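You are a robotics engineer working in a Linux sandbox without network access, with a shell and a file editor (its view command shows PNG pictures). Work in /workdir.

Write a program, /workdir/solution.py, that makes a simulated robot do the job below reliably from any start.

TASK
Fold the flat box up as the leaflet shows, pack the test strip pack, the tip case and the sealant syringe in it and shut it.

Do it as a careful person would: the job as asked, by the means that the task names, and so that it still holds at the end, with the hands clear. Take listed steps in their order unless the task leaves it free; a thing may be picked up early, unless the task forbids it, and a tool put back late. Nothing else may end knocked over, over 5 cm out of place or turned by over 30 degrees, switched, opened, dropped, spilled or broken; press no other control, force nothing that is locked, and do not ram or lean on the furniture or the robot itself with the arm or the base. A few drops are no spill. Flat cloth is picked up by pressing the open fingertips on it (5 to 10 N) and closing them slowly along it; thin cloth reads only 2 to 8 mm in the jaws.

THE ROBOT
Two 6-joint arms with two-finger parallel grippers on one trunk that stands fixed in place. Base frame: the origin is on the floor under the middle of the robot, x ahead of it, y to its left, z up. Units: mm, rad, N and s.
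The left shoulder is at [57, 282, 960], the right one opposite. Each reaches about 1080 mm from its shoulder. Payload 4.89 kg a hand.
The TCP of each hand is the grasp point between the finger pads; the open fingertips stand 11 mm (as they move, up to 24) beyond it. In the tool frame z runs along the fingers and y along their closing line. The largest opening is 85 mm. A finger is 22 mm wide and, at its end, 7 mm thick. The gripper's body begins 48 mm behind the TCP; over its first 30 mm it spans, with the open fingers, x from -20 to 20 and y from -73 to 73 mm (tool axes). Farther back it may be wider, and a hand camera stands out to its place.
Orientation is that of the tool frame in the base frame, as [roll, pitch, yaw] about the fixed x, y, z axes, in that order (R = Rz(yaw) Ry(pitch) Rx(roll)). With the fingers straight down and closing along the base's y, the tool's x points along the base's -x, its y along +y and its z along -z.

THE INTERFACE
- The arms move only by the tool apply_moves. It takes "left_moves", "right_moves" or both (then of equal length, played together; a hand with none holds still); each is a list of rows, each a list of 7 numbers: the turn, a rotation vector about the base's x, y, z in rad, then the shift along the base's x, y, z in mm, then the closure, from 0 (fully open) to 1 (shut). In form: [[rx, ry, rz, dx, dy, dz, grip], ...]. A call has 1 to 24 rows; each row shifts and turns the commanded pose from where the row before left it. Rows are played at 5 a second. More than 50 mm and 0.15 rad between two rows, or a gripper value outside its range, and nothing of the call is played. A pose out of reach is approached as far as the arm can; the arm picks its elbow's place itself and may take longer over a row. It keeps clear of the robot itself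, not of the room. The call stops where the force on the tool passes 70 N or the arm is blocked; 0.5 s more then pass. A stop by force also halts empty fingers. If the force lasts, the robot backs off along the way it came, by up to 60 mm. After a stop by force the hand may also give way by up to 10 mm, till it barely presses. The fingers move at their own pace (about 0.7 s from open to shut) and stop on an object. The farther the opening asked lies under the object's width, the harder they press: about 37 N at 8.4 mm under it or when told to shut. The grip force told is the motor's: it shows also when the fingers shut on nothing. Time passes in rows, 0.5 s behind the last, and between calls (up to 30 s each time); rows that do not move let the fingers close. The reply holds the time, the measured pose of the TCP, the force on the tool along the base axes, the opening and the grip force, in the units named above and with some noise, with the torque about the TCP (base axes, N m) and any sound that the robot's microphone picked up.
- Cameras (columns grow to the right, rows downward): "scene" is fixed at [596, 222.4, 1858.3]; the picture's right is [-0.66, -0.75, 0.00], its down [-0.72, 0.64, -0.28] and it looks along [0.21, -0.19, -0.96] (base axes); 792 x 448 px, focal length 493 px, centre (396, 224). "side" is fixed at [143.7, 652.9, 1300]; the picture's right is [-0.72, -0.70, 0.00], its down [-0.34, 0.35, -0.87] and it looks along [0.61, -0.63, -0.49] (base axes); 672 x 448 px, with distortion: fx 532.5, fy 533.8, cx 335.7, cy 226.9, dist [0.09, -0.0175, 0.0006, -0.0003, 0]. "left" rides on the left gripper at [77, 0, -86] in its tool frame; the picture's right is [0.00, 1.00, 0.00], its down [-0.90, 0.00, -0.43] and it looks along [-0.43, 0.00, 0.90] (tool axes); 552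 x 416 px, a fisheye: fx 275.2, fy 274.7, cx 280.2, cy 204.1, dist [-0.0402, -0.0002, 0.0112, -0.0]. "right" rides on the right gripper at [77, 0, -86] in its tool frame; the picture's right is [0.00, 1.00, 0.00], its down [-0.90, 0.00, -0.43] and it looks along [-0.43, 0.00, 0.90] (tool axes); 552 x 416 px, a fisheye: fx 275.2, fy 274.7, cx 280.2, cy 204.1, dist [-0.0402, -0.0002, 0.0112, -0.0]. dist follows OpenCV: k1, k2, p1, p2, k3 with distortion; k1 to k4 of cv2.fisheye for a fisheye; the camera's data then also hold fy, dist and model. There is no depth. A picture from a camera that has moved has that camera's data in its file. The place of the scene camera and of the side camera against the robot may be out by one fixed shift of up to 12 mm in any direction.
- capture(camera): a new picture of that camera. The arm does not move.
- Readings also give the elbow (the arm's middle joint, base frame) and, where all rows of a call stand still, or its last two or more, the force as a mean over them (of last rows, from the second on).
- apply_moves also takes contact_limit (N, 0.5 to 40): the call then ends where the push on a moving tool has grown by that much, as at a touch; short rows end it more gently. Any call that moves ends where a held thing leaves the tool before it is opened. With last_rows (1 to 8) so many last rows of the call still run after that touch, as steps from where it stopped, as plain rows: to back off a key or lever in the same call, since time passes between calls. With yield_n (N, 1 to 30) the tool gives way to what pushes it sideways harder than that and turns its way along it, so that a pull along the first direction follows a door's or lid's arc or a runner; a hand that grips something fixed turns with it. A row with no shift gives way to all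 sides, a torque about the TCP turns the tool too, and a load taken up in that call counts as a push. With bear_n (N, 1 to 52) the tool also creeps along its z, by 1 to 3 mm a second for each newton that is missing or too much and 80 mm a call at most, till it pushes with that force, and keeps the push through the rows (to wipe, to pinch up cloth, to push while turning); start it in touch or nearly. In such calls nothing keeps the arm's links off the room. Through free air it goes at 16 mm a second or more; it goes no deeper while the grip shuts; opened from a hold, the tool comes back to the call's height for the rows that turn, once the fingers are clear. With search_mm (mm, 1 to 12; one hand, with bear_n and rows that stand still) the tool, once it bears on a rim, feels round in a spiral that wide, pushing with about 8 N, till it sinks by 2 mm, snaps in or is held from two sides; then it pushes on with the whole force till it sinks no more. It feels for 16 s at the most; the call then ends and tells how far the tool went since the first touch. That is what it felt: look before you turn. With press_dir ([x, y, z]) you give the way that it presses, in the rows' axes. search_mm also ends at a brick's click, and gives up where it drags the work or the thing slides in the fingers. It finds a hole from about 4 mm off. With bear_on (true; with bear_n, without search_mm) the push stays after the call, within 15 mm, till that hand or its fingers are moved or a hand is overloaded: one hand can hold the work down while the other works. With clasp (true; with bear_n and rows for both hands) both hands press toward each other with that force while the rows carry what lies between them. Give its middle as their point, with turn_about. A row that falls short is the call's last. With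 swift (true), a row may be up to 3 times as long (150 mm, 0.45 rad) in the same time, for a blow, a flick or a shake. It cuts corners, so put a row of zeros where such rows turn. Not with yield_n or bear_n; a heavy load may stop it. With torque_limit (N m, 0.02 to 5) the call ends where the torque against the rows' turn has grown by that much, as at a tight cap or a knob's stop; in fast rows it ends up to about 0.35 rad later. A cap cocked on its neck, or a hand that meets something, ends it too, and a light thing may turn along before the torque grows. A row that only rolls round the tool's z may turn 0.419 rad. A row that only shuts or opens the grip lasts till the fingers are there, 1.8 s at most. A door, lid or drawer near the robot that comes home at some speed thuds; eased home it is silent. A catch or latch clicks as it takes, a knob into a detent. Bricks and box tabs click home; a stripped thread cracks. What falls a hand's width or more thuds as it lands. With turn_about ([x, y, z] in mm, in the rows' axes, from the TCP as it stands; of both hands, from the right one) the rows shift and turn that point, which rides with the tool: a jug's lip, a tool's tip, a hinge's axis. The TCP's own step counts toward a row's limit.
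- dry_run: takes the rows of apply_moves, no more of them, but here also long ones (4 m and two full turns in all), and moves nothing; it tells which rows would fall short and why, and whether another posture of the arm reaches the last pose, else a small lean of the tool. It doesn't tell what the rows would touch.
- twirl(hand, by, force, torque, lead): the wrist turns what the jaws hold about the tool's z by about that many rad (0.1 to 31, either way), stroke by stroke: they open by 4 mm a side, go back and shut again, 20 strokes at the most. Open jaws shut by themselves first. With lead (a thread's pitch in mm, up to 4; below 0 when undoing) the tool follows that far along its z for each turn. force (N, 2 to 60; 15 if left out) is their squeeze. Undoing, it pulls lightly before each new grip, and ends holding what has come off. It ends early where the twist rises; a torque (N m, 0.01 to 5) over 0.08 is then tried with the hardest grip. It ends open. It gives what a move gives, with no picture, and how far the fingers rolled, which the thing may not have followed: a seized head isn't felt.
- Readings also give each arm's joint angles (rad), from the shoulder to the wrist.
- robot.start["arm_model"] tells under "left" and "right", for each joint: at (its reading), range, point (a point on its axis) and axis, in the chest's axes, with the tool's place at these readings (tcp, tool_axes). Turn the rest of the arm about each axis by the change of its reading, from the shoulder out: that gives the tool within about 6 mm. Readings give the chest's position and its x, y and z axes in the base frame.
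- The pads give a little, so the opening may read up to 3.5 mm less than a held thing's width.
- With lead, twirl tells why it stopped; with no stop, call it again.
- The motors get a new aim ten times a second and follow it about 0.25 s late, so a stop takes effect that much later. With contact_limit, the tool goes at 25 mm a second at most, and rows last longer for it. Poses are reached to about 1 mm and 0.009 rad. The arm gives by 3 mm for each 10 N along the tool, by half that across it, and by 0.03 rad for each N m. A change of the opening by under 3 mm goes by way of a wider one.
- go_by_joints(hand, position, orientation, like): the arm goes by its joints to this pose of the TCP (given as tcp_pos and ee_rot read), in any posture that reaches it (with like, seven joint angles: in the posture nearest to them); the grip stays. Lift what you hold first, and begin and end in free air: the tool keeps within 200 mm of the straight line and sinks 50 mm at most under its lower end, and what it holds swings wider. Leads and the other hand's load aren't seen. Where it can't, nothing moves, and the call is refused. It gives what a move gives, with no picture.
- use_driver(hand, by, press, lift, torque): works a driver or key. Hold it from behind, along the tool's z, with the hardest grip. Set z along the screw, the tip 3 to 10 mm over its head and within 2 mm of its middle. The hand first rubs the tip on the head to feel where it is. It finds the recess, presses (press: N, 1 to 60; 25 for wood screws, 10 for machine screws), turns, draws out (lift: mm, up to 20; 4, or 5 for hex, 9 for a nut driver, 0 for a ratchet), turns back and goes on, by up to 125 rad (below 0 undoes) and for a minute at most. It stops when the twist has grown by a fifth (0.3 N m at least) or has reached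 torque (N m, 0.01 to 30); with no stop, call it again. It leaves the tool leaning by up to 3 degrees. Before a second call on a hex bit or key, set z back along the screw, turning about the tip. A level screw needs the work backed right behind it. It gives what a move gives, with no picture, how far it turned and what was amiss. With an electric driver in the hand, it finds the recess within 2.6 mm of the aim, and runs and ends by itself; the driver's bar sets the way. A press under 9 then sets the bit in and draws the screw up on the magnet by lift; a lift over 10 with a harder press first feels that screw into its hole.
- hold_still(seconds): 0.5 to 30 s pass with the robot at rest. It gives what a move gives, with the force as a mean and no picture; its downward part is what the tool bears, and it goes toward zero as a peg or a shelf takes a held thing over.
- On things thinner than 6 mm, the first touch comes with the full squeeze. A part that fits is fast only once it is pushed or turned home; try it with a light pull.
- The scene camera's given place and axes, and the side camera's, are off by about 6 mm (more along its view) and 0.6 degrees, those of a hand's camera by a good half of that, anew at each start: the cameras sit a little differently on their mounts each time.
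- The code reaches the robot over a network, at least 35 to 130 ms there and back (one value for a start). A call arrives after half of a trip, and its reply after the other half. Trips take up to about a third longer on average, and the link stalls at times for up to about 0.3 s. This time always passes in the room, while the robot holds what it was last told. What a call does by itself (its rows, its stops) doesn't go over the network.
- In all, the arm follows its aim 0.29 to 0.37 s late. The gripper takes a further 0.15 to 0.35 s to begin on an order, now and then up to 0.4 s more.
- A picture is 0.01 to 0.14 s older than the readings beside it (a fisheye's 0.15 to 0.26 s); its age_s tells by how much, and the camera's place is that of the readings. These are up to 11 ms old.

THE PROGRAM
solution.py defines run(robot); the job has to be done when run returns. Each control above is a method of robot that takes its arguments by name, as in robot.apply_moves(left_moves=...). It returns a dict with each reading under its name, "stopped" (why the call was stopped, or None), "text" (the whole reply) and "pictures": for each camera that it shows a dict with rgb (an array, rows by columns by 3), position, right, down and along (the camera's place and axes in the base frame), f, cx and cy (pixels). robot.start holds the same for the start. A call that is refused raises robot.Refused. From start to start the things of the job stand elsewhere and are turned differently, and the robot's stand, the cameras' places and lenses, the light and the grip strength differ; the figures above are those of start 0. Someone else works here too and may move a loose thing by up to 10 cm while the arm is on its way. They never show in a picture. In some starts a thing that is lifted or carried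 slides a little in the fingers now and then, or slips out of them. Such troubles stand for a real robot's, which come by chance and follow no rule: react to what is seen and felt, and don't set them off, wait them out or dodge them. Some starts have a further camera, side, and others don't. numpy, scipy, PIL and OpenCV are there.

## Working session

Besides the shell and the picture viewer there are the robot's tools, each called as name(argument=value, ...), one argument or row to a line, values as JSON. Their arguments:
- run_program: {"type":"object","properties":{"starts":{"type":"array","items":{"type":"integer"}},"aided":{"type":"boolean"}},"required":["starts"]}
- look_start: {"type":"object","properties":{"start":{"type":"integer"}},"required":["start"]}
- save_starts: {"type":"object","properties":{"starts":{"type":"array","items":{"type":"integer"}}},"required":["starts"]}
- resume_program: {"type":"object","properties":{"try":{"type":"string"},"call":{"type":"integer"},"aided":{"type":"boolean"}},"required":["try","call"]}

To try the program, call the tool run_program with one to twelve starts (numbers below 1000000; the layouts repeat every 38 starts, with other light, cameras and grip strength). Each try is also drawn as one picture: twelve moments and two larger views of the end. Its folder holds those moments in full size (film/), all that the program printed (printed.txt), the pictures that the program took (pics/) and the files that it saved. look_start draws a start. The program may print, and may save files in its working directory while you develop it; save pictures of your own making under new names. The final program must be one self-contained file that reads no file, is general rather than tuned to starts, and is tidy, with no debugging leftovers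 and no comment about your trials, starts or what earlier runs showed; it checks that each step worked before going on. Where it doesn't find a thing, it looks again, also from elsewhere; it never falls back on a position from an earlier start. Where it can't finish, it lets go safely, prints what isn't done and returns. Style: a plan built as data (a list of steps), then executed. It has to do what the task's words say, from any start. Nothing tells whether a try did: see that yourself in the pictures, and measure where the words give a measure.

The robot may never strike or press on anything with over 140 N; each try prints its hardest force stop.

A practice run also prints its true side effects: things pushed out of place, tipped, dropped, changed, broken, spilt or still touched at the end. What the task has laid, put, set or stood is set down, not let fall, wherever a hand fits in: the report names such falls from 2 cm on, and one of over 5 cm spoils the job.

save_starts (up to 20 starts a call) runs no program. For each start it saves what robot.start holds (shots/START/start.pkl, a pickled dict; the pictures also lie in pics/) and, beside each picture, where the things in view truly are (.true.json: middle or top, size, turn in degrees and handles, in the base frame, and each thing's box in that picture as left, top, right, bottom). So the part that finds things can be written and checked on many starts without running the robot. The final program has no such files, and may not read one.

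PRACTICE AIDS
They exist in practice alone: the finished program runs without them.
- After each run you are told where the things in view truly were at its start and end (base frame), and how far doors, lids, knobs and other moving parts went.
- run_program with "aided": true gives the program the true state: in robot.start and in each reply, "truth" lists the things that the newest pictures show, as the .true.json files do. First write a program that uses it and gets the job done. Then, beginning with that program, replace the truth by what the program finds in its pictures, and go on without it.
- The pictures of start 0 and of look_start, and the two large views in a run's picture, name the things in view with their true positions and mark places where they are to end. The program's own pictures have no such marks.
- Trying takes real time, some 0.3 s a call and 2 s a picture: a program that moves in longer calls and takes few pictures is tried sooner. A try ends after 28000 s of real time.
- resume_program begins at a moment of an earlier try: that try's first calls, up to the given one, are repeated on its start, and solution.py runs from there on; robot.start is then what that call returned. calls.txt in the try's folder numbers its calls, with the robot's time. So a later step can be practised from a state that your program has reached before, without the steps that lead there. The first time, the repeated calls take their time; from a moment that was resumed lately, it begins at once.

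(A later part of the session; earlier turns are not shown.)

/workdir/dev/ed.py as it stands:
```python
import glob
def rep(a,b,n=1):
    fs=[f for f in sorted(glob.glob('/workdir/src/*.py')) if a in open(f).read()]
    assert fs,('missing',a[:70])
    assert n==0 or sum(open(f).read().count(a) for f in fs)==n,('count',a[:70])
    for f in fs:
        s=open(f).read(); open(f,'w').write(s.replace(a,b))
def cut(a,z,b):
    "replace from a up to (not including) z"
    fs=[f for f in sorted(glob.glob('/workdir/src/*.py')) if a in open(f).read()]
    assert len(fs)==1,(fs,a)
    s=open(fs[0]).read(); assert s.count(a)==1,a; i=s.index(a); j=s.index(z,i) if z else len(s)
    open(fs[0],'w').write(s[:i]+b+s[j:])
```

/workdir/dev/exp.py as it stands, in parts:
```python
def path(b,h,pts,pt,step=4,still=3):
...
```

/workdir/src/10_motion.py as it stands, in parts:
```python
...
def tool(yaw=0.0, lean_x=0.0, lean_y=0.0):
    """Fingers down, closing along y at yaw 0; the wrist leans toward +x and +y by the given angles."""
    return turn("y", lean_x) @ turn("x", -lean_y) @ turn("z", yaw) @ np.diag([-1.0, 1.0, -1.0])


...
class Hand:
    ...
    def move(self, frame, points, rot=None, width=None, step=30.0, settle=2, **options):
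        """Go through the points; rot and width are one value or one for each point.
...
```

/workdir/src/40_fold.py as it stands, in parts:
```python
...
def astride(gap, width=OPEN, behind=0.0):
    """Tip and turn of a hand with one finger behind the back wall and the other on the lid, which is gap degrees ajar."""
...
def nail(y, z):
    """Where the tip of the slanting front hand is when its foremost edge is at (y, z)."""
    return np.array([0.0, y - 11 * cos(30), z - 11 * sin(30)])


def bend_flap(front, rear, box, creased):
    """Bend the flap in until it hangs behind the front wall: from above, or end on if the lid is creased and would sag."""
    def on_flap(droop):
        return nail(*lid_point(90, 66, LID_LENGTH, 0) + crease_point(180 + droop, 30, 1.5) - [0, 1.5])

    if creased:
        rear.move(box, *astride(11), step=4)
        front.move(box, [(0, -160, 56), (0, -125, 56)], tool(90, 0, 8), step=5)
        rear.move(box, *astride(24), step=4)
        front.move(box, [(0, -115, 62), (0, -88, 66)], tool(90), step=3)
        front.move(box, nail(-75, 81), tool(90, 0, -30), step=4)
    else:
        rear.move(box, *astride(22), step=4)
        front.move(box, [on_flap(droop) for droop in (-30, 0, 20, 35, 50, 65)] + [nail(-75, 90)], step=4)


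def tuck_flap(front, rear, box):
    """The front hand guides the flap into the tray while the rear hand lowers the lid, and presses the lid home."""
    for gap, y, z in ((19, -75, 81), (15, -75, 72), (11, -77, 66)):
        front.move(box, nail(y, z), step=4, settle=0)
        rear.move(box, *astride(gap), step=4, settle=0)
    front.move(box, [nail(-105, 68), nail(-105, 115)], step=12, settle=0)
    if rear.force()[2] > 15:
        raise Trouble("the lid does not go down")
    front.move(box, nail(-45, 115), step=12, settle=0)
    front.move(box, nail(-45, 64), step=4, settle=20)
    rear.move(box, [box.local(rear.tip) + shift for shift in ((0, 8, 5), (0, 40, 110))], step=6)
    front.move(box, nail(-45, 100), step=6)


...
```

resume_program(
  try="048_start85",
  call=465,
  aided=true,
)

```text
start 85: the program ran to its end; ended at 1331 s after 107 calls; force stops 0; side effects: none; picture: runs/061_start85/film.png
truly, at the start (base frame, mm): flat box middle [794.0, -70.0, 741.0], turned 17.0 degrees; test strip pack middle [758.0, 383.0, 749.0], turned -118.0 degrees; flat box inside top [793.0, -68.0, 743.0], turned 17.0 degrees; tip case middle [912.0, -399.0, 750.0], turned 71.0 degrees; sealant syringe middle [689.0, -409.0, 750.0], turned 1.0 degrees; flat box left front ear middle [710.0, -217.0, 741.0], turned to -0.0 degrees (shut 90.0, open 0.0); flat box left side middle [677.0, -105.0, 741.0], turned to 0.0 degrees (shut 90.0, open 0.0); flat box left lid wing middle [620.0, 121.0, 741.0], turned to 0.0 degrees (shut 90.0, open 0.0); flat box left back ear middle [643.0, 7.0, 741.0], turned to 0.0 degrees (shut 90.0, open 0.0); flat box wall top middle [835.0, -210.0, 741.0], turned to -0.0 degrees (shut 90.0, open 0.0);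 flat box inner wall middle [844.0, -237.0, 741.0], turned to -0.0 degrees (shut 90.0, open 0.0); flat box front wall middle [827.0, -182.0, 741.0], turned to -0.0 degrees (shut 90.0, open 0.0); flat box lid middle [728.0, 150.0, 741.0], turned to 0.0 degrees (shut 90.0, open 0.0); flat box lid flap middle [697.0, 253.0, 741.0], turned to 0.0 degrees (shut 90.0, open 0.0); flat box back wall middle [760.0, 43.0, 741.0], turned to -0.0 degrees (shut 90.0, open 0.0); flat box right lid wing middle [834.0, 185.0, 741.0], turned to 0.0 degrees (shut 90.0, open 0.0)
truly, at the end (base frame, mm): flat box middle [665.0, -84.0, 741.0], turned 0.0 degrees; flat box inside top [665.0, -82.0, 743.0], turned 0.0 degrees; tip case middle [713.0, -80.0, 753.0], turned 0.0 degrees; sealant syringe middle [649.0, -125.0, 753.0], turned 90.0 degrees; flat box wall top middle [666.0, -172.0, 793.0], turned to 88.7 degrees (shut 90.0, open 0.0); flat box front wall middle [666.0, -176.0, 767.0], turned to 89.4 degrees (shut 90.0, open 0.0); flat box right front ear middle [734.0, -172.0, 767.0], turned to 89.6 degrees (shut 90.0, open 0.0); flat box inner wall middle [666.0, -169.0, 768.0], turned to 90.5 degrees (shut 90.0, open 0.0); flat box lid flap middle [666.0, -164.0, 770.0], turned to 86.9 degrees (shut 90.0, open 0.0); flat box lid middle [665.0, -77.0, 792.0], turned to 92.8 degrees (shut 90.0, open 0.0); flat box right lid wing middle [757.0, -79.0, 772.0], turned to 92.1 degrees (shut 90.0, open 0.0); flat box right side middle [762.0, -83.0, 767.0], turned to 89.3 degrees (shut 90.0, open 0.0); flat box left lid wing middle [573.0, -81.0, 772.0], turned to 90.2 degrees (shut 90.0, open 0.0); flat box left side middle [569.0, -85.0, 767.0], turned to 89.3 degrees (shut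 90.0, open 0.0)
truly, parts that move: flat box left front ear turns from 90 (shut) to 0 (open) degrees: -0 at the start, -0 to -0 on the way, -0 at the end; flat box left side turns from 90 (shut) to 0 (open) degrees: 0 at the start, 0 to 89.3 on the way, 89.3 at the end; flat box left lid wing turns from 90 (shut) to 0 (open) degrees: 0 at the start, 0 to 90.9 on the way, 90.2 at the end; flat box left back ear turns from 90 (shut) to 0 (open) degrees: 0 at the start, 0 to 91.1 on the way, 89.6 at the end; flat box wall top turns from 90 (shut) to 0 (open) degrees: -0 at the start, -0 to 89 on the way, 88.7 at the end; flat box inner wall turns from 90 (shut) to 0 (open) degrees: -0 at the start, -0 to 90.5 on the way, 90.5 at the end; flat box front wall turns from 90 (shut) to 0 (open) degrees: -0 at the start, -0 to 90.3 on the way, 89.4 at the end; flat box lid turns from 90 (shut) to 0 (open) degrees: 0 at the start, -0.6 to 92.8 on the way, 92.8 at the end
shut the lid: the lid has sprung open
The box is folded, packed and shut.
```

```bash
cd /workdir && W=250 dev/st 061 15 '=|!!|PRINT|FIT' | sed -E 's/ (pack|case|syringe)=\([^)]*\)?//g' | awk '/PRINT/{p++} p==1' | cut -c1-120| tail -n +14 | head -40
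```

```text
#538 1255s l 2,59,70 F 0,-0,3 w42 FL=28 LID=75 
#539 1256s l 1,68,63 F 1,0,2 w64 LID=69 
#540 1259s l 2,77,55 F -0,-0,0 w85 
#541 1261s l 2,63,59 F 1,3,2 w85 BW=88 LID=62 
#542 1263s r -1,-107,56 F 1,-1,-0 w0 box=(664,-82,741,1,0) BW=86 LID=64 RBE=90 
#543 1266s r 0,-161,141 F 0,-0,-0 w0 box=(664,-83,741,1,0) 
#545 1269s l 1,55,47 F 0,-0,1 w85 BW=90 LID=81 
#546 1275s r -2,-126,53 F -1,-5,1 w0 box=(664,-81,741,0,0) FL=42 BW=86 
#548 1278s l 2,59,55 F -0,1,0 w85 box=(664,-82,741,0,0) FL=47 
#549 1282s r 1,-88,65 F 0,-4,-1 w0 box=(665,-82,741,1,0) FL=97 LID=72 
#550 1285s r 1,-85,75 F 2,-3,-3 w0 box=(665,-83,741,1,0) FL=88 LID=70 
#552 1287s l 2,58,61 F -1,9,16 w86 box=(666,-83,741,1,0) 
#553 1288s r 0,-85,65 F 3,-5,-4 w0 box=(665,-83,741,1,0) FL=92 LID=72 
#554 1289s l 2,56,59 F -4,6,19 w87 
#555 1290s r 0,-87,59 F 2,-6,-6 w0 box=(665,-84,741,1,0) LID=74 
#556 1291s l 2,54,50 F -0,3,6 w86 box=(666,-83,741,1,0) FL=103 LID=81 
#557 1293s r -1,-113,109 F -0,-0,-0 w0 box=(665,-84,741,0,0) LID=83 FL=92 
#559 1300s r 0,-54,59 F 0,0,0 w0 BW=88 FL=87 LID=93 
FIT#572 664.5 -84.7 0.5 q0.97  true (665, -84, 741, 0, 0)
```

```bash
cd /workdir && python3 - <<'E'
import sys; sys.path.insert(0,'dev')
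from ed import *
rep('''        front.move(box, [(0, -160, 56), (0, -125, 56)], tool(90, 0, 8), step=5)
        rear.move(box, *astride(24), step=4)
        front.move(box, [(0, -115, 62), (0, -88, 66)], tool(90), step=3)
        front.move(box, nail(-75, 81), tool(90, 0, -30), step=4)
''','''        front.move(box, [(0, -160, 57), (0, -125, 57)], tool(90, 0, 8), step=5)
        rear.move(box, *astride(22), step=4)
        front.move(box, [(0, -115, 62), (0, -88, 66)], tool(90), step=3)
''')
rep("front.move(box, [nail(-105, 68), nail(-105, 115)], step=12, settle=0)","front.move(box, [nail(-105, 68), nail(-105, 115)], tool(90, 0, -30), step=12, settle=0)")
rep("astride(11), step=4)\n        front.move(box, [(0, -160","astride(10), step=4)\n        front.move(box, [(0, -160")
E
X="$(cat dev/x1.txt)" dev/mk 048_start85 12
```

```text
/workdir/runs/048_start85 call 465
```

resume_program(
  try="048_start85",
  call=465,
  aided=true,
)

```text
start 85: the program ran to its end; ended at 1322 s after 102 calls; force stops 0; side effects: none; picture: runs/062_start85/film.png
truly, at the start (base frame, mm): flat box middle [794.0, -70.0, 741.0], turned 17.0 degrees; test strip pack middle [758.0, 383.0, 749.0], turned -118.0 degrees; flat box inside top [793.0, -68.0, 743.0], turned 17.0 degrees; tip case middle [912.0, -399.0, 750.0], turned 71.0 degrees; sealant syringe middle [689.0, -409.0, 750.0], turned 1.0 degrees; flat box left front ear middle [710.0, -217.0, 741.0], turned to -0.0 degrees (shut 90.0, open 0.0); flat box left side middle [677.0, -105.0, 741.0], turned to 0.0 degrees (shut 90.0, open 0.0); flat box left lid wing middle [620.0, 121.0, 741.0], turned to 0.0 degrees (shut 90.0, open 0.0); flat box left back ear middle [643.0, 7.0, 741.0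], turned to 0.0 degrees (shut 90.0, open 0.0); flat box wall top middle [835.0, -210.0, 741.0], turned to -0.0 degrees (shut 90.0, open 0.0); flat box inner wall middle [844.0, -237.0, 741.0], turned to -0.0 degrees (shut 90.0, open 0.0); flat box front wall middle [827.0, -182.0, 741.0], turned to -0.0 degrees (shut 90.0, open 0.0); flat box lid middle [728.0, 150.0, 741.0], turned to 0.0 degrees (shut 90.0, open 0.0); flat box lid flap middle [697.0, 253.0, 741.0], turned to 0.0 degrees (shut 90.0, open 0.0); flat box back wall middle [760.0, 43.0, 741.0], turned to -0.0 degrees (shut 90.0, open 0.0); flat box right lid wing middle [834.0, 185.0, 741.0], turned to 0.0 degrees (shut 90.0, open 0.0)
truly, at the end (base frame, mm): flat box middle [664.0, -83.0, 741.0], turned 0.0 degrees; flat box inside top [664.0, -82.0, 743.0], turned 0.0 degrees; tip case middle [712.0, -80.0, 753.0], turned 0.0 degrees; sealant syringe middle [649.0, -125.0, 753.0], turned 90.0 degrees; flat box wall top middle [665.0, -172.0, 793.0], turned to 88.7 degrees (shut 90.0, open 0.0); flat box front wall middle [665.0, -175.0, 767.0], turned to 89.4 degrees (shut 90.0, open 0.0); flat box right front ear middle [732.0, -172.0, 767.0], turned to 89.6 degrees (shut 90.0, open 0.0); flat box inner wall middle [665.0, -168.0, 768.0], turned to 90.5 degrees (shut 90.0, open 0.0); flat box lid flap middle [665.0, -164.0, 771.0], turned to 87.0 degrees (shut 90.0, open 0.0); flat box lid middle [664.0, -76.0, 792.0], turned to 92.7 degrees (shut 90.0, open 0.0); flat box right lid wing middle [756.0, -79.0, 772.0], turned to 92.1 degrees (shut 90.0, open 0.0); flat box right side middle [761.0, -83.0, 767.0], turned to 89.3 degrees (shut 90.0, open 0.0); flat box left lid wing middle [572.0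, -80.0, 772.0], turned to 90.2 degrees (shut 90.0, open 0.0); flat box left side middle [568.0, -84.0, 767.0], turned to 89.3 degrees (shut 90.0, open 0.0)
truly, parts that move: flat box left front ear turns from 90 (shut) to 0 (open) degrees: -0 at the start, -0 to -0 on the way, -0 at the end; flat box left side turns from 90 (shut) to 0 (open) degrees: 0 at the start, 0 to 89.3 on the way, 89.3 at the end; flat box left lid wing turns from 90 (shut) to 0 (open) degrees: 0 at the start, 0 to 90.9 on the way, 90.2 at the end; flat box left back ear turns from 90 (shut) to 0 (open) degrees: 0 at the start, 0 to 91.1 on the way, 89.6 at the end; flat box wall top turns from 90 (shut) to 0 (open) degrees: -0 at the start, -0 to 89 on the way, 88.7 at the end; flat box inner wall turns from 90 (shut) to 0 (open) degrees: -0 at the start, -0 to 90.5 on the way, 90.5 at the end; flat box front wall turns from 90 (shut) to 0 (open) degrees: -0 at the start, -0 to 90.3 on the way, 89.4 at the end; flat box lid turns from 90 (shut) to 0 (open) degrees: 0 at the start, -0.6 to 92.7 on the way, 92.7 at the end
shut the lid: the lid has sprung open
The box is folded, packed and shut.
```

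```bash
cd /workdir && W=250 dev/st 062 15 '=|!!|PRINT|FIT' | sed -E 's/ (pack|case|syringe)=\([^)]*\)?//g' | awk '/PRINT/{p++} p==1' | cut -c1-120| tail -n 12; grep -c . runs/048_start85/calls.txt; grep -h 'STEP 13' runs/057_start94/log.txt
```

```text
#543 1269s r -1,-128,56 F 1,-9,0 w0 FL=32 
#544 1271s l 0,57,57 F -1,1,-0 w85 box=(663,-83,741,0,0) FL=46 LID=78 
#545 1275s r -0,-88,65 F -0,-4,-2 w0 box=(664,-83,741,0,0) FL=98 LID=70 
#546 1276s r -1,-85,74 F -0,-4,-2 w0 FL=103 
#547 1277s l 1,57,58 F -1,5,4 w86 FL=106 LID=73 
#548 1278s r -0,-85,66 F -0,-4,1 w0 LID=75 
#550 1280s r -0,-87,60 F -1,-3,1 w0 LID=78 
#551 1281s l 1,54,53 F -2,4,7 w86 FL=104 
#552 1284s r 0,-114,110 F -1,0,0 w0 LID=82 FL=92 
#553 1286s r 1,-54,109 F 0,0,-0 w0 
#554 1291s r -0,-54,59 F -0,0,1 w0 BW=88 FL=87 LID=93 
FIT#567 663.7 -84.5 0.3 q0.99  true (664, -83, 741, 0, 0)
518
STEP 13 pack the tip case call 437 edge 598.75
```

```bash
cd /workdir && dev/mk && tail -3 solution.py && cp -r src dev/src063
```

```text
_sa=search_angle
def search_angle(views,frame,angles,crease):
    r=_sa(views,frame,angles,crease); log('ANG',crease,r); return r
```

run_program(
  starts=[94,78,101,102,103,104,105,106],
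  aided=true,
)

```text
start 94: the program ran to its end; ended at 1208 s after 490 calls; force stops 0; side effects: none; picture: runs/063_start94/film.png
truly, at the start (base frame, mm): flat box middle [736.0, -169.0, 741.0], turned 7.0 degrees; test strip pack middle [770.0, 389.0, 749.0], turned -172.0 degrees; flat box inside top [736.0, -167.0, 743.0], turned 7.0 degrees; tip case middle [963.0, -431.0, 750.0], turned 8.0 degrees; sealant syringe middle [767.0, -432.0, 750.0], turned -101.0 degrees; flat box lid flap middle [693.0, 165.0, 741.0], turned to 0.0 degrees (shut 90.0, open 0.0); flat box lid middle [707.0, 59.0, 741.0], turned to 0.0 degrees (shut 90.0, open 0.0); flat box left lid wing middle [595.0, 48.0, 741.0], turned to 0.0 degrees (shut 90.0, open 0.0); flat box left front ear middle [630.0, -301.0, 741.0], turned to -0.0 degrees (shut 90.0, open 0.0); flat box right lid wing middle [817.0, 76.0, 741.0], turned to 0.0 degrees (shut 90.0, open 0.0); flat box back wall middle [721.0, -52.0, 741.0], turned to -0.0 degrees (shut 90.0, open 0.0); flat box left back ear middle [600.0, -68.0, 741.0], turned to 0.0 degrees (shut 90.0, open 0.0); flat box inner wall middle [758.0, -342.0, 741.0], turned to -0.0 degrees (shut 90.0, open 0.0); flat box wall top middle [754.0, -314.0, 741.0], turned to -0.0 degrees (shut 90.0, open 0.0); flat box left side middle [615.0, -184.0, 741.0], turned to 0.0 degrees (shut 90.0, open 0.0); flat box right back ear middle [842.0, -38.0, 741.0], turned to 0.0 degrees (shut 90.0, open 0.0)
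truly, at the end (base frame, mm): flat box middle [711.0, -90.0, 741.0], turned 0.0 degrees; test strip pack middle [686.0, -35.0, 752.0], turned 179.0 degrees; flat box inside top [711.0, -88.0, 743.0], turned 0.0 degrees; tip case middle [760.0, -86.0, 753.0], turned 0.0 degrees; sealant syringe middle [686.0, -130.0, 753.0], turned -90.0 degrees; flat box wall top middle [711.0, -178.0, 792.0], turned to 91.1 degrees (shut 90.0, open 0.0); flat box front wall middle [711.0, -182.0, 767.0], turned to 89.4 degrees (shut 90.0, open 0.0); flat box right front ear middle [778.0, -178.0, 767.0], turned to 89.6 degrees (shut 90.0, open 0.0); flat box inner wall middle [711.0, -174.0, 767.0], turned to 88.1 degrees (shut 90.0, open 0.0); flat box lid flap middle [711.0, -170.0, 771.0], turned to 87.0 degrees (shut 90.0, open 0.0); flat box left front ear middle [643.0, -178.0, 767.0], turned to 89.6 degrees (shut 90.0, open 0.0); flat box lid middle [711.0, -83.0, 792.0], turned to 92.6 degrees (shut 90.0, open 0.0); flat box right lid wing middle [802.0, -86.0, 772.0], turned to 92.6 degrees (shut 90.0, open 0.0); flat box right side middle [807.0, -90.0, 767.0], turned to 89.3 degrees (shut 90.0, open 0.0); flat box left lid wing middle [620.0, -86.0, 772.0], turned to 93.5 degrees (shut 90.0, open 0.0); flat box left side middle [614.0, -90.0, 767.0], turned to 89.3 degrees (shut 90.0, open 0.0)
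truly, parts that move: flat box lid flap turns from 90 (shut) to 0 (open) degrees: 0 at the start, 0 to 100.9 on the way, 87 at the end; flat box lid turns from 90 (shut) to 0 (open) degrees: 0 at the start, -1.2 to 92.6 on the way, 92.6 at the end; flat box left lid wing turns from 90 (shut) to 0 (open) degrees: 0 at the start, -0.3 to 162.5 on the way, 93.5 at the end; flat box left front ear turns from 90 (shut) to 0 (open) degrees: -0 at the start, -0 to 158.2 on the way, 89.6 at the end; flat box right lid wing turns from 90 (shut) to 0 (open) degrees: 0 at the start, -0.1 to 161 on the way, 92.6 at the end; flat box back wall turns from 90 (shut) to 0 (open) degrees: -0 at the start, -0 to 90.5 on the way, 87.5 at the end; flat box left back ear turns from 90 (shut) to 0 (open) degrees: 0 at the start, 0 to 156.2 on the way, 89.4 at the end; flat box inner wall turns from 90 (shut) to 0 (open) degrees: -0 at the start, -0.4 to 106 on the way, 88.1 at the end
The box is folded, packed and shut.

start 78: the program ran to its end; ended at 1262 s after 530 calls; force stops 0; side effects: none; picture: runs/063_start78/film.png
truly, at the start (base frame, mm): flat box middle [725.0, -113.0, 741.0], turned 4.0 degrees; test strip pack middle [622.0, 311.0, 749.0], turned -63.0 degrees; flat box inside top [725.0, -111.0, 743.0], turned 4.0 degrees; tip case middle [835.0, -412.0, 750.0], turned 90.0 degrees; sealant syringe middle [583.0, -354.0, 750.0], turned -145.0 degrees; flat box left lid wing middle [597.0, 111.0, 741.0], turned to 0.0 degrees (shut 90.0, open 0.0); flat box lid flap middle [701.0, 223.0, 741.0], turned to 0.0 degrees (shut 90.0, open 0.0); flat box lid middle [709.0, 115.0, 741.0], turned to 0.0 degrees (shut 90.0, open 0.0); flat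 box left back ear middle [595.0, -6.0, 741.0], turned to 0.0 degrees (shut 90.0, open 0.0); flat box back wall middle [717.0, 4.0, 741.0], turned to -0.0 degrees (shut 90.0, open 0.0); flat box left front ear middle [612.0, -239.0, 741.0], turned to -0.0 degrees (shut 90.0, open 0.0); flat box right lid wing middle [820.0, 127.0, 741.0], turned to 0.0 degrees (shut 90.0, open 0.0); flat box inner wall middle [738.0, -287.0, 741.0], turned to -0.0 degrees (shut 90.0, open 0.0); flat box wall top middle [736.0, -259.0, 741.0], turned to -0.0 degrees (shut 90.0, open 0.0); flat box front wall middle [734.0, -230.0, 741.0], turned to -0.0 degrees (shut 90.0, open 0.0); flat box right back ear middle [838.0, 12.0, 741.0], turned to 0.0 degrees (shut 90.0, open 0.0)
truly, at the end (base frame, mm): flat box middle [568.0, -147.0, 741.0], turned 0.0 degrees; test strip pack middle [541.0, -91.0, 752.0], turned -1.0 degrees; flat box inside top [568.0, -145.0, 743.0], turned 0.0 degrees; tip case middle [617.0, -146.0, 753.0], turned 179.0 degrees; sealant syringe middle [542.0, -185.0, 753.0], turned -90.0 degrees; flat box wall top middle [568.0, -236.0, 792.0], turned to 90.6 degrees (shut 90.0, open 0.0); flat box front wall middle [568.0, -239.0, 767.0], turned to 89.4 degrees (shut 90.0, open 0.0); flat box right front ear middle [635.0, -236.0, 767.0], turned to 89.6 degrees (shut 90.0, open 0.0); flat box lid flap middle [568.0, -227.0, 772.0], turned to 87.4 degrees (shut 90.0, open 0.0); flat box inner wall middle [568.0, -232.0, 767.0], turned to 88.6 degrees (shut 90.0, open 0.0); flat box left front ear middle [500.0, -235.0, 767.0], turned to 89.6 degrees (shut 90.0, open 0.0); flat box lid middle [568.0, -140.0, 793.0], turned to 92.3 degrees (shut 90.0, open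 0.0); flat box right lid wing middle [660.0, -144.0, 773.0], turned to 91.4 degrees (shut 90.0, open 0.0); flat box right side middle [665.0, -147.0, 767.0], turned to 89.2 degrees (shut 90.0, open 0.0); flat box left lid wing middle [478.0, -143.0, 773.0], turned to 94.4 degrees (shut 90.0, open 0.0); flat box left side middle [471.0, -147.0, 767.0], turned to 89.2 degrees (shut 90.0, open 0.0)
truly, parts that move: flat box left lid wing turns from 90 (shut) to 0 (open) degrees: 0 at the start, -0.1 to 164.1 on the way, 94.4 at the end; flat box lid flap turns from 90 (shut) to 0 (open) degrees: 0 at the start, 0 to 99.3 on the way, 87.4 at the end; flat box lid turns from 90 (shut) to 0 (open) degrees: 0 at the start, -1.3 to 92.3 on the way, 92.3 at the end; flat box left back ear turns from 90 (shut) to 0 (open) degrees: 0 at the start, 0 to 157.5 on the way, 89.4 at the end; flat box back wall turns from 90 (shut) to 0 (open) degrees: -0 at the start, -0 to 90.5 on the way, 87.5 at the end; flat box left front ear turns from 90 (shut) to 0 (open) degrees: -0 at the start, -0 to 157.4 on the way, 89.6 at the end; flat box right lid wing turns from 90 (shut) to 0 (open) degrees: 0 at the start, 0 to 158.8 on the way, 91.4 at the end; flat box inner wall turns from 90 (shut) to 0 (open) degrees: -0 at the start, -0.4 to 110.6 on the way, 88.6 at the end
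The box is folded, packed and shut.

start 101: the program ran to its end; ended at 1340 s after 577 calls; force stops 0; side effects: none; picture: runs/063_start101/film.png
truly, at the start (base frame, mm): flat box middle [714.0, 100.0, 741.0], turned 168.0 degrees; test strip pack middle [606.0, 385.0, 749.0], turned 45.0 degrees; flat box inside top [714.0, 99.0, 743.0], turned 168.0 degrees; tip case middle [835.0, -339.0, 750.0], turned 33.0 degrees; sealant syringe middle [567.0, -320.0, 750.0], turned -65.0 degrees; flat box right side middle [594.0, 125.0, 741.0], turned to 0.0 degrees (shut 90.0, open 0.0); flat box right front ear middle [619.0, 240.0, 741.0], turned to -0.0 degrees (shut 90.0, open 0.0); flat box lid flap middle [644.0, -229.0, 741.0], turned to 0.0 degrees (shut 90.0, open 0.0); flat box right back ear middle [571.0, 11.0, 741.0], turned to 0.0 degrees (shut 90.0, open 0.0); flat box front wall middle [738.0, 215.0, 741.0], turned to -0.0 degrees (shut 90.0, open 0.0); flat box wall top middle [744.0, 243.0, 741.0], turned to -0.0 degrees (shut 90.0, open 0.0); flat box left lid wing middle [776.0, -151.0, 741.0], turned to 0.0 degrees (shut 90.0, open 0.0); flat box lid middle [667.0, -124.0, 741.0], turned to 0.0 degrees (shut 90.0, open 0.0); flat box inner wall middle [750.0, 271.0, 741.0], turned to -0.0 degrees (shut 90.0, open 0.0); flat box back wall middle [690.0, -15.0, 741.0], turned to -0.0 degrees (shut 90.0, open 0.0); flat box right lid wing middle [556.0, -104.0, 741.0], turned to 0.0 degrees (shut 90.0, open 0.0)
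truly, at the end (base frame, mm): flat box middle [613.0, 89.0, 741.0], turned 179.0 degrees; test strip pack middle [585.0, 35.0, 752.0], turned -1.0 degrees; flat box inside top [613.0, 88.0, 743.0], turned 179.0 degrees; tip case middle [660.0, 82.0, 753.0], turned 0.0 degrees; sealant syringe middle [587.0, 128.0, 753.0], turned -90.0 degrees; flat box wall top middle [614.0, 178.0, 793.0], turned to 90.3 degrees (shut 90.0, open 0.0); flat box front wall middle [614.0, 181.0, 767.0], turned to 89.4 degrees (shut 90.0, open 0.0); flat box left front ear middle [681.0, 177.0, 767.0], turned to 89.6 degrees (shut 90.0, open 0.0); flat box inner wall middle [614.0, 174.0, 767.0], turned to 88.9 degrees (shut 90.0, open 0.0); flat box lid flap middle [614.0, 170.0, 770.0], turned to 86.9 degrees (shut 90.0, open 0.0); flat box right front ear middle [546.0, 178.0, 767.0], turned to 89.6 degrees (shut 90.0, open 0.0); flat box lid middle [613.0, 82.0, 792.0], turned to 92.8 degrees (shut 90.0, open 0.0); flat box left lid wing middle [704.0, 84.0, 772.0], turned to 91.3 degrees (shut 90.0, open 0.0); flat box left side middle [710.0, 88.0, 767.0], turned to 89.3 degrees (shut 90.0, open 0.0); flat box right lid wing middle [522.0, 86.0, 772.0], turned to 92.6 degrees (shut 90.0, open 0.0); flat box right side middle [516.0, 90.0, 767.0], turned to 89.3 degrees (shut 90.0, open 0.0)
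truly, parts that move: flat box right side turns from 90 (shut) to 0 (open) degrees: 0 at the start, -0.1 to 92 on the way, 89.3 at the end; flat box right front ear turns from 90 (shut) to 0 (open) degrees: -0 at the start, -0 to 156.6 on the way, 89.6 at the end; flat box lid flap turns from 90 (shut) to 0 (open) degrees: 0 at the start, 0 to 96.8 on the way, 86.9 at the end; flat box right back ear turns from 90 (shut) to 0 (open) degrees: 0 at the start, -0.1 to 157.4 on the way, 89.5 at the end; flat box front wall turns from 90 (shut) to 0 (open) degrees: -0 at the start, -0 to 90.5 on the way, 89.4 at the end; flat box wall top turns from 90 (shut) to 0 (open) degrees: -0 at the start, -0 to 98.1 on the way, 90.3 at the end; flat box left lid wing turns from 90 (shut) to 0 (open) degrees: 0 at the start, -0.1 to 158.8 on the way, 91.3 at the end; flat box lid turns from 90 (shut) to 0 (open) degrees: 0 at the start, -1.3 to 92.8 on the way, 92.8 at the end
pack the tip case: the fingers do not get down beside the tip case
pack the tip case: the right arm stopped in row 11 (right hand): the held thing left the tool; the commanded pose is now the measured one
The box is folded, packed and shut.

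start 102: the program ran to its end; ended at 1237 s after 522 calls; force stops 0; side effects: none; picture: runs/063_start102/film.png
truly, at the start (base frame, mm): flat box middle [700.0, -109.0, 741.0], turned 14.0 degrees; test strip pack middle [774.0, 396.0, 749.0], turned 95.0 degrees; flat box inside top [700.0, -107.0, 743.0], turned 14.0 degrees; tip case middle [565.0, -352.0, 750.0], turned 35.0 degrees; sealant syringe middle [707.0, -380.0, 750.0], turned 75.0 degrees; flat box inner wall middle [742.0, -278.0, 741.0], turned to -0.0 degrees (shut 90.0, open 0.0); flat box left front ear middle [610.0, -252.0, 741.0], turned to -0.0 degrees (shut 90.0, open 0.0); flat box wall top middle [735.0, -250.0, 741.0], turned to -0.0 degrees (shut 90.0, open 0.0); flat box left lid wing middle [535.0, 90.0, 741.0], turned to 0.0 degrees (shut 90.0, open 0.0); flat box front wall middle [728.0, -222.0, 741.0], turned to -0.0 degrees (shut 90.0, open 0.0); flat box lid middle [645.0, 114.0, 741.0], turned to 0.0 degrees (shut 90.0, open 0.0); flat box lid flap middle [619.0, 218.0, 741.0], turned to 0.0 degrees (shut 90.0, open 0.0); flat box left back ear middle [554.0, -25.0, 741.0], turned to 0.0 degrees (shut 90.0, open 0.0); flat box back wall middle [672.0, 5.0, 741.0], turned to -0.0 degrees (shut 90.0, open 0.0); flat box right lid wing middle [753.0, 144.0, 741.0], turned to 0.0 degrees (shut 90.0, open 0.0); flat box left side middle [582.0, -138.0, 741.0], turned to 0.0 degrees (shut 90.0, open 0.0)
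truly, at the end (base frame, mm): flat box middle [614.0, -71.0, 741.0], turned 0.0 degrees; test strip pack middle [590.0, -15.0, 752.0], turned 180.0 degrees; flat box inside top [614.0, -70.0, 743.0], turned 0.0 degrees; tip case middle [663.0, -68.0, 753.0], turned -1.0 degrees; sealant syringe middle [595.0, -111.0, 753.0], turned 90.0 degrees; flat box wall top middle [613.0, -160.0, 793.0], turned to 90.3 degrees (shut 90.0, open 0.0); flat box front wall middle [613.0, -163.0, 767.0], turned to 89.4 degrees (shut 90.0, open 0.0); flat box right front ear middle [681.0, -160.0, 767.0], turned to 89.6 degrees (shut 90.0, open 0.0); flat box inner wall middle [613.0, -156.0, 767.0], turned to 88.9 degrees (shut 90.0, open 0.0); flat box lid flap middle [613.0, -152.0, 770.0], turned to 86.8 degrees (shut 90.0, open 0.0); flat box left front ear middle [546.0, -159.0, 767.0], turned to 89.6 degrees (shut 90.0, open 0.0); flat box lid middle [614.0, -64.0, 792.0], turned to 93.0 degrees (shut 90.0, open 0.0); flat box right side middle [711.0, -72.0, 767.0], turned to 89.3 degrees (shut 90.0, open 0.0); flat box right lid wing middle [705.0, -68.0, 772.0], turned to 93.5 degrees (shut 90.0, open 0.0); flat box left lid wing middle [523.0, -67.0, 772.0], turned to 93.3 degrees (shut 90.0, open 0.0); flat box left side middle [517.0, -71.0, 767.0], turned to 89.3 degrees (shut 90.0, open 0.0)
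truly, parts that move: flat box inner wall turns from 90 (shut) to 0 (open) degrees: -0 at the start, -0.3 to 110.8 on the way, 88.9 at the end; flat box left front ear turns from 90 (shut) to 0 (open) degrees: -0 at the start, -0 to 157.4 on the way, 89.6 at the end; flat box wall top turns from 90 (shut) to 0 (open) degrees: -0 at the start, -0 to 97.9 on the way, 90.3 at the end; flat box left lid wing turns from 90 (shut) to 0 (open) degrees: 0 at the start, -0.4 to 161.9 on the way, 93.3 at the end; flat box front wall turns from 90 (shut) to 0 (open) degrees: -0 at the start, -0 to 91.3 on the way, 89.4 at the end; flat box lid turns from 90 (shut) to 0 (open) degrees: 0 at the start, -1.1 to 93 on the way, 93 at the end; flat box lid flap turns from 90 (shut) to 0 (open) degrees: 0 at the start, 0 to 102.6 on the way, 86.8 at the end; flat box left back ear turns from 90 (shut) to 0 (open) degrees: 0 at the start, 0 to 158.5 on the way, 89.5 at the end
The box is folded, packed and shut.

start 103: the program ran to its end; ended at 1288 s after 536 calls; force stops 0; side effects: none; picture: runs/063_start103/film.png
truly, at the start (base frame, mm): flat box middle [737.0, -109.0, 741.0], turned 13.0 degrees; test strip pack middle [818.0, 393.0, 749.0], turned 151.0 degrees; flat box inside top [737.0, -107.0, 743.0], turned 13.0 degrees; tip case middle [819.0, -416.0, 750.0], turned -16.0 degrees; sealant syringe middle [601.0, -501.0, 750.0], turned -129.0 degrees; flat box lid middle [685.0, 115.0, 741.0], turned to 0.0 degrees (shut 90.0, open 0.0); flat box left lid wing middle [575.0, 92.0, 741.0], turned to 0.0 degrees (shut 90.0, open 0.0); flat box left front ear middle [645.0, -251.0, 741.0], turned to -0.0 degrees (shut 90.0, open 0.0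); flat box back wall middle [710.0, 6.0, 741.0], turned to -0.0 degrees (shut 90.0, open 0.0); flat box left back ear middle [592.0, -23.0, 741.0], turned to 0.0 degrees (shut 90.0, open 0.0); flat box lid flap middle [660.0, 219.0, 741.0], turned to 0.0 degrees (shut 90.0, open 0.0); flat box right lid wing middle [793.0, 143.0, 741.0], turned to 0.0 degrees (shut 90.0, open 0.0); flat box right back ear middle [829.0, 33.0, 741.0], turned to 0.0 degrees (shut 90.0, open 0.0); flat box left side middle [618.0, -136.0, 741.0], turned to 0.0 degrees (shut 90.0, open 0.0); flat box inner wall middle [777.0, -279.0, 741.0], turned to -0.0 degrees (shut 90.0, open 0.0); flat box wall top middle [770.0, -251.0, 741.0], turned to -0.0 degrees (shut 90.0, open 0.0)
truly, at the end (base frame, mm): flat box middle [609.0, -111.0, 741.0], turned 0.0 degrees; test strip pack middle [589.0, -55.0, 752.0], turned -179.0 degrees; flat box inside top [609.0, -109.0, 743.0], turned 0.0 degrees; tip case middle [656.0, -106.0, 753.0], turned 2.0 degrees; sealant syringe middle [586.0, -150.0, 753.0], turned -89.0 degrees; flat box wall top middle [610.0, -199.0, 792.0], turned to 90.6 degrees (shut 90.0, open 0.0); flat box front wall middle [610.0, -203.0, 767.0], turned to 89.4 degrees (shut 90.0, open 0.0); flat box right front ear middle [678.0, -199.0, 767.0], turned to 89.6 degrees (shut 90.0, open 0.0); flat box inner wall middle [610.0, -195.0, 767.0], turned to 88.6 degrees (shut 90.0, open 0.0); flat box lid flap middle [610.0, -191.0, 770.0], turned to 86.8 degrees (shut 90.0, open 0.0); flat box left front ear middle [543.0, -200.0, 767.0], turned to 89.6 degrees (shut 90.0, open 0.0); flat box lid middle [609.0, -104.0, 792.0], turned to 92.9 degrees (shut 90.0, open 0.0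); flat box right lid wing middle [700.0, -106.0, 772.0], turned to 93.3 degrees (shut 90.0, open 0.0); flat box right side middle [706.0, -110.0, 767.0], turned to 89.3 degrees (shut 90.0, open 0.0); flat box left lid wing middle [518.0, -108.0, 772.0], turned to 91.0 degrees (shut 90.0, open 0.0); flat box left side middle [513.0, -112.0, 767.0], turned to 89.3 degrees (shut 90.0, open 0.0)
truly, parts that move: flat box lid turns from 90 (shut) to 0 (open) degrees: 0 at the start, -1.2 to 92.9 on the way, 92.9 at the end; flat box left lid wing turns from 90 (shut) to 0 (open) degrees: 0 at the start, -0.2 to 158.4 on the way, 91 at the end; flat box left front ear turns from 90 (shut) to 0 (open) degrees: -0 at the start, -0 to 159 on the way, 89.6 at the end; flat box back wall turns from 90 (shut) to 0 (open) degrees: -0 at the start, -0 to 90.5 on the way, 87.6 at the end; flat box left back ear turns from 90 (shut) to 0 (open) degrees: 0 at the start, 0 to 157.3 on the way, 89.5 at the end; flat box lid flap turns from 90 (shut) to 0 (open) degrees: 0 at the start, 0 to 104.2 on the way, 86.8 at the end; flat box right lid wing turns from 90 (shut) to 0 (open) degrees: 0 at the start, -0.2 to 162.4 on the way, 93.3 at the end; flat box right back ear turns from 90 (shut) to 0 (open) degrees: 0 at the start, 0 to 155.5 on the way, 89.5 at the end
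The box is folded, packed and shut.

start 104: the program ran to its end; ended at 1284 s after 554 calls; force stops 0; side effects: none; picture: runs/063_start104/film.png
truly, at the start (base frame, mm): flat box middle [741.0, -36.0, 741.0], turned 18.0 degrees; test strip pack middle [648.0, 363.0, 749.0], turned 34.0 degrees; flat box inside top [740.0, -35.0, 743.0], turned 18.0 degrees; tip case middle [668.0, -430.0, 750.0], turned 140.0 degrees; sealant syringe middle [616.0, -304.0, 750.0], turned -29.0 degrees; flat box left lid wing middle [563.0, 151.0, 741.0], turned to 0.0 degrees (shut 90.0, open 0.0); flat box lid middle [671.0, 182.0, 741.0], turned to 0.0 degrees (shut 90.0, open 0.0); flat box lid flap middle [638.0, 284.0, 741.0], turned to 0.0 degrees (shut 90.0, open 0.0); flat box left back ear middle [589.0, 38.0, 741.0], turned to 0.0 degrees (shut 90.0, open 0.0); flat box left front ear middle [661.0, -185.0, 741.0], turned to -0.0 degrees (shut 90.0, open 0.0); flat box inner wall middle [794.0, -202.0, 741.0], turned to -0.0 degrees (shut 90.0, open 0.0); flat box back wall middle [705.0, 75.0, 741.0], turned to -0.0 degrees (shut 90.0, open 0.0); flat box wall top middle [786.0, -175.0, 741.0], turned to -0.0 degrees (shut 90.0, open 0.0); flat box front wall middle [777.0, -148.0, 741.0], turned to -0.0 degrees (shut 90.0, open 0.0); flat box right lid wing middle [776.0, 220.0, 741.0], turned to 0.0 degrees (shut 90.0, open 0.0); flat box left side middle [624.0, -74.0, 741.0], turned to 0.0 degrees (shut 90.0, open 0.0)
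truly, at the end (base frame, mm): flat box middle [664.0, -92.0, 741.0], turned 0.0 degrees; test strip pack middle [638.0, -38.0, 752.0], turned 0.0 degrees; flat box inside top [664.0, -90.0, 743.0], turned 0.0 degrees; tip case middle [712.0, -88.0, 753.0], turned -179.0 degrees; sealant syringe middle [636.0, -131.0, 753.0], turned -90.0 degrees; flat box wall top middle [665.0, -180.0, 793.0], turned to 90.4 degrees (shut 90.0, open 0.0); flat box front wall middle [665.0, -184.0, 767.0], turned to 89.4 degrees (shut 90.0, open 0.0); flat box right front ear middle [732.0, -180.0, 767.0], turned to 89.6 degrees (shut 90.0, open 0.0); flat box inner wall middle [665.0, -176.0, 767.0], turned to 88.8 degrees (shut 90.0, open 0.0); flat box lid flap middle [664.0, -172.0, 771.0], turned to 87.2 degrees (shut 90.0, open 0.0); flat box left front ear middle [597.0, -181.0, 767.0], turned to 89.6 degrees (shut 90.0, open 0.0); flat box lid middle [664.0, -85.0, 792.0], turned to 92.5 degrees (shut 90.0, open 0.0); flat box right lid wing middle [755.0, -87.0, 773.0], turned to 92.1 degrees (shut 90.0, open 0.0); flat box right side middle [761.0, -91.0, 767.0], turned to 89.3 degrees (shut 90.0, open 0.0); flat box left lid wing middle [573.0, -88.0, 773.0], turned to 93.3 degrees (shut 90.0, open 0.0); flat box left side middle [567.0, -92.0, 767.0], turned to 89.3 degrees (shut 90.0, open 0.0)
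truly, parts that move: flat box left lid wing turns from 90 (shut) to 0 (open) degrees: 0 at the start, -0.3 to 162.3 on the way, 93.3 at the end; flat box lid turns from 90 (shut) to 0 (open) degrees: 0 at the start, -1.2 to 92.5 on the way, 92.5 at the end; flat box lid flap turns from 90 (shut) to 0 (open) degrees: 0 at the start, 0 to 97.1 on the way, 87.2 at the end; flat box left back ear turns from 90 (shut) to 0 (open) degrees: 0 at the start, 0 to 156.3 on the way, 89.4 at the end; flat box left front ear turns from 90 (shut) to 0 (open) degrees: -0 at the start, -0 to 158.6 on the way, 89.6 at the end; flat box inner wall turns from 90 (shut) to 0 (open) degrees: -0 at the start, -0.3 to 110.7 on the way, 88.8 at the end; flat box back wall turns from 90 (shut) to 0 (open) degrees: -0 at the start, -0 to 90.5 on the way, 87.5 at the end; flat box wall top turns from 90 (shut) to 0 (open) degrees: -0 at the start, -0 to 98 on the way, 90.4 at the end
pack the sealant syringe: the sealant syringe is not between the fingers
The box is folded, packed and shut.

start 105: the program ran to its end; ended at 1233 s after 499 calls; force stops 0; side effects: none; picture: runs/063_start105/film.png
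truly, at the start (base frame, mm): flat box middle [773.0, -140.0, 741.0], turned 10.0 degrees; test strip pack middle [918.0, 317.0, 749.0], turned 156.0 degrees; flat box inside top [773.0, -138.0, 743.0], turned 10.0 degrees; tip case middle [654.0, -383.0, 750.0], turned -119.0 degrees; sealant syringe middle [976.0, -483.0, 750.0], turned -51.0 degrees; flat box lid flap middle [712.0, 191.0, 741.0], turned to 0.0 degrees (shut 90.0, open 0.0); flat box left lid wing middle [621.0, 68.0, 741.0], turned to 0.0 degrees (shut 90.0, open 0.0); flat box left front ear middle [675.0, -278.0, 741.0], turned to -0.0 degrees (shut 90.0, open 0.0); flat box lid middle [731.0, 85.0, 741.0], turned to 0.0 degrees (shut 90.0, open 0.0); flat box right lid wing middle [841.0, 109.0, 741.0], turned to 0.0 degrees (shut 90.0, open 0.0); flat box left back ear middle [632.0, -48.0, 741.0], turned to 0.0 degrees (shut 90.0, open 0.0); flat box back wall middle [752.0, -25.0, 741.0], turned to -0.0 degrees (shut 90.0, open 0.0); flat box left side middle [653.0, -162.0, 741.0], turned to 0.0 degrees (shut 90.0, open 0.0); flat box inner wall middle [805.0, -312.0, 741.0], turned to -0.0 degrees (shut 90.0, open 0.0); flat box wall top middle [800.0, -284.0, 741.0], turned to -0.0 degrees (shut 90.0, open 0.0); flat box front wall middle [795.0, -255.0, 741.0], turned to -0.0 degrees (shut 90.0, open 0.0)
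truly, at the end (base frame, mm): flat box middle [663.0, -103.0, 741.0], turned 0.0 degrees; test strip pack middle [634.0, -49.0, 752.0], turned 180.0 degrees; flat box inside top [663.0, -101.0, 743.0], turned 0.0 degrees; tip case middle [709.0, -100.0, 753.0], turned 180.0 degrees; sealant syringe middle [635.0, -143.0, 753.0], turned -90.0 degrees; flat box wall top middle [662.0, -191.0, 792.0], turned to 90.9 degrees (shut 90.0, open 0.0); flat box front wall middle [662.0, -195.0, 767.0], turned to 89.4 degrees (shut 90.0, open 0.0); flat box right front ear middle [730.0, -192.0, 767.0], turned to 89.6 degrees (shut 90.0, open 0.0); flat box inner wall middle [662.0, -188.0, 767.0], turned to 88.3 degrees (shut 90.0, open 0.0); flat box lid flap middle [662.0, -183.0, 771.0], turned to 87.0 degrees (shut 90.0, open 0.0); flat box left front ear middle [595.0, -191.0, 767.0], turned to 89.6 degrees (shut 90.0, open 0.0); flat box lid middle [663.0, -96.0, 792.0], turned to 92.7 degrees (shut 90.0, open 0.0); flat box right lid wing middle [753.0, -99.0, 772.0], turned to 93.6 degrees (shut 90.0, open 0.0); flat box right side middle [760.0, -103.0, 767.0], turned to 89.3 degrees (shut 90.0, open 0.0); flat box left lid wing middle [572.0, -99.0, 772.0], turned to 92.3 degrees (shut 90.0, open 0.0); flat box left side middle [566.0, -102.0, 767.0], turned to 89.3 degrees (shut 90.0, open 0.0)
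truly, parts that move: flat box lid flap turns from 90 (shut) to 0 (open) degrees: 0 at the start, 0 to 101.2 on the way, 87 at the end; flat box left lid wing turns from 90 (shut) to 0 (open) degrees: 0 at the start, -0.2 to 160 on the way, 92.3 at the end; flat box left front ear turns from 90 (shut) to 0 (open) degrees: -0 at the start, -0 to 156.6 on the way, 89.6 at the end; flat box lid turns from 90 (shut) to 0 (open) degrees: 0 at the start, -0.9 to 92.7 on the way, 92.7 at the end; flat box right lid wing turns from 90 (shut) to 0 (open) degrees: 0 at the start, -0.1 to 162.5 on the way, 93.6 at the end; flat box left back ear turns from 90 (shut) to 0 (open) degrees: 0 at the start, 0 to 158.7 on the way, 89.5 at the end; flat box back wall turns from 90 (shut) to 0 (open) degrees: -0 at the start, -0 to 90.5 on the way, 87.5 at the end; flat box left side turns from 90 (shut) to 0 (open) degrees: 0 at the start, 0 to 92 on the way, 89.3 at the end
The box is folded, packed and shut.

start 106: the program ran to its end; ended at 1421 s after 579 calls; force stops 0; side effects: none; picture: runs/063_start106/film.png
truly, at the start (base frame, mm): flat box middle [692.0, -163.0, 741.0], turned 31.0 degrees; test strip pack middle [644.0, 363.0, 749.0], turned -164.0 degrees; flat box inside top [691.0, -161.0, 743.0], turned 31.0 degrees; tip case middle [762.0, -477.0, 750.0], turned -96.0 degrees; sealant syringe middle [812.0, -599.0, 750.0], turned 100.0 degrees; flat box lid flap middle [517.0, 124.0, 741.0], turned to 0.0 degrees (shut 90.0, open 0.0); flat box lid middle [573.0, 33.0, 741.0], turned to -0.0 degrees (shut 90.0, open 0.0); flat box right lid wing middle [666.0, 94.0, 741.0], turned to 0.0 degrees (shut 90.0, open 0.0); flat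 box left lid wing middle [475.0, -23.0, 741.0], turned to 0.0 degrees (shut 90.0, open 0.0); flat box back wall middle [631.0, -63.0, 741.0], turned to -0.0 degrees (shut 90.0, open 0.0); flat box right back ear middle [735.0, 0.0, 741.0], turned to 0.0 degrees (shut 90.0, open 0.0); flat box left back ear middle [527.0, -127.0, 741.0], turned to 0.0 degrees (shut 90.0, open 0.0); flat box left front ear middle [649.0, -327.0, 741.0], turned to -0.0 degrees (shut 90.0, open 0.0); flat box right side middle [796.0, -99.0, 741.0], turned to 0.0 degrees (shut 90.0, open 0.0); flat box left side middle [588.0, -227.0, 741.0], turned to 0.0 degrees (shut 90.0, open 0.0); flat box inner wall middle [783.0, -312.0, 741.0], turned to -0.0 degrees (shut 90.0, open 0.0)
truly, at the end (base frame, mm): flat box middle [613.0, -147.0, 741.0], turned 0.0 degrees; test strip pack middle [585.0, -90.0, 752.0], turned -179.0 degrees; flat box inside top [613.0, -145.0, 743.0], turned 0.0 degrees; tip case middle [661.0, -144.0, 753.0], turned -179.0 degrees; sealant syringe middle [593.0, -184.0, 753.0], turned 90.0 degrees; flat box wall top middle [614.0, -236.0, 792.0], turned to 91.2 degrees (shut 90.0, open 0.0); flat box front wall middle [614.0, -239.0, 767.0], turned to 89.4 degrees (shut 90.0, open 0.0); flat box right front ear middle [682.0, -235.0, 767.0], turned to 89.6 degrees (shut 90.0, open 0.0); flat box lid flap middle [614.0, -227.0, 772.0], turned to 87.3 degrees (shut 90.0, open 0.0); flat box inner wall middle [614.0, -232.0, 767.0], turned to 88.0 degrees (shut 90.0, open 0.0); flat box left front ear middle [547.0, -236.0, 767.0], turned to 89.6 degrees (shut 90.0, open 0.0); flat box lid middle [613.0, -140.0, 793.0], turned to 92.3 degrees (shut 90.0, open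 0.0); flat box right lid wing middle [704.0, -143.0, 773.0], turned to 93.9 degrees (shut 90.0, open 0.0); flat box right side middle [710.0, -146.0, 767.0], turned to 89.3 degrees (shut 90.0, open 0.0); flat box left lid wing middle [522.0, -144.0, 773.0], turned to 93.0 degrees (shut 90.0, open 0.0); flat box left side middle [517.0, -148.0, 767.0], turned to 89.3 degrees (shut 90.0, open 0.0)
truly, parts that move: flat box lid flap turns from 90 (shut) to 0 (open) degrees: 0 at the start, 0 to 103.6 on the way, 87.3 at the end; flat box lid turns from 90 (shut) to 0 (open) degrees: -0 at the start, -1.3 to 92.3 on the way, 92.3 at the end; flat box right lid wing turns from 90 (shut) to 0 (open) degrees: 0 at the start, -0.1 to 162.8 on the way, 93.9 at the end; flat box left lid wing turns from 90 (shut) to 0 (open) degrees: 0 at the start, -0.5 to 161.1 on the way, 93 at the end; flat box back wall turns from 90 (shut) to 0 (open) degrees: -0 at the start, -0 to 90.5 on the way, 87.5 at the end; flat box right back ear turns from 90 (shut) to 0 (open) degrees: 0 at the start, 0 to 159 on the way, 89.4 at the end; flat box left back ear turns from 90 (shut) to 0 (open) degrees: 0 at the start, 0 to 158 on the way, 89.4 at the end; flat box left front ear turns from 90 (shut) to 0 (open) degrees: -0 at the start, -0 to 156.7 on the way, 89.6 at the end
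pack the test strip pack: the fingers do not get down beside the test strip pack
The box is folded, packed and shut.
```

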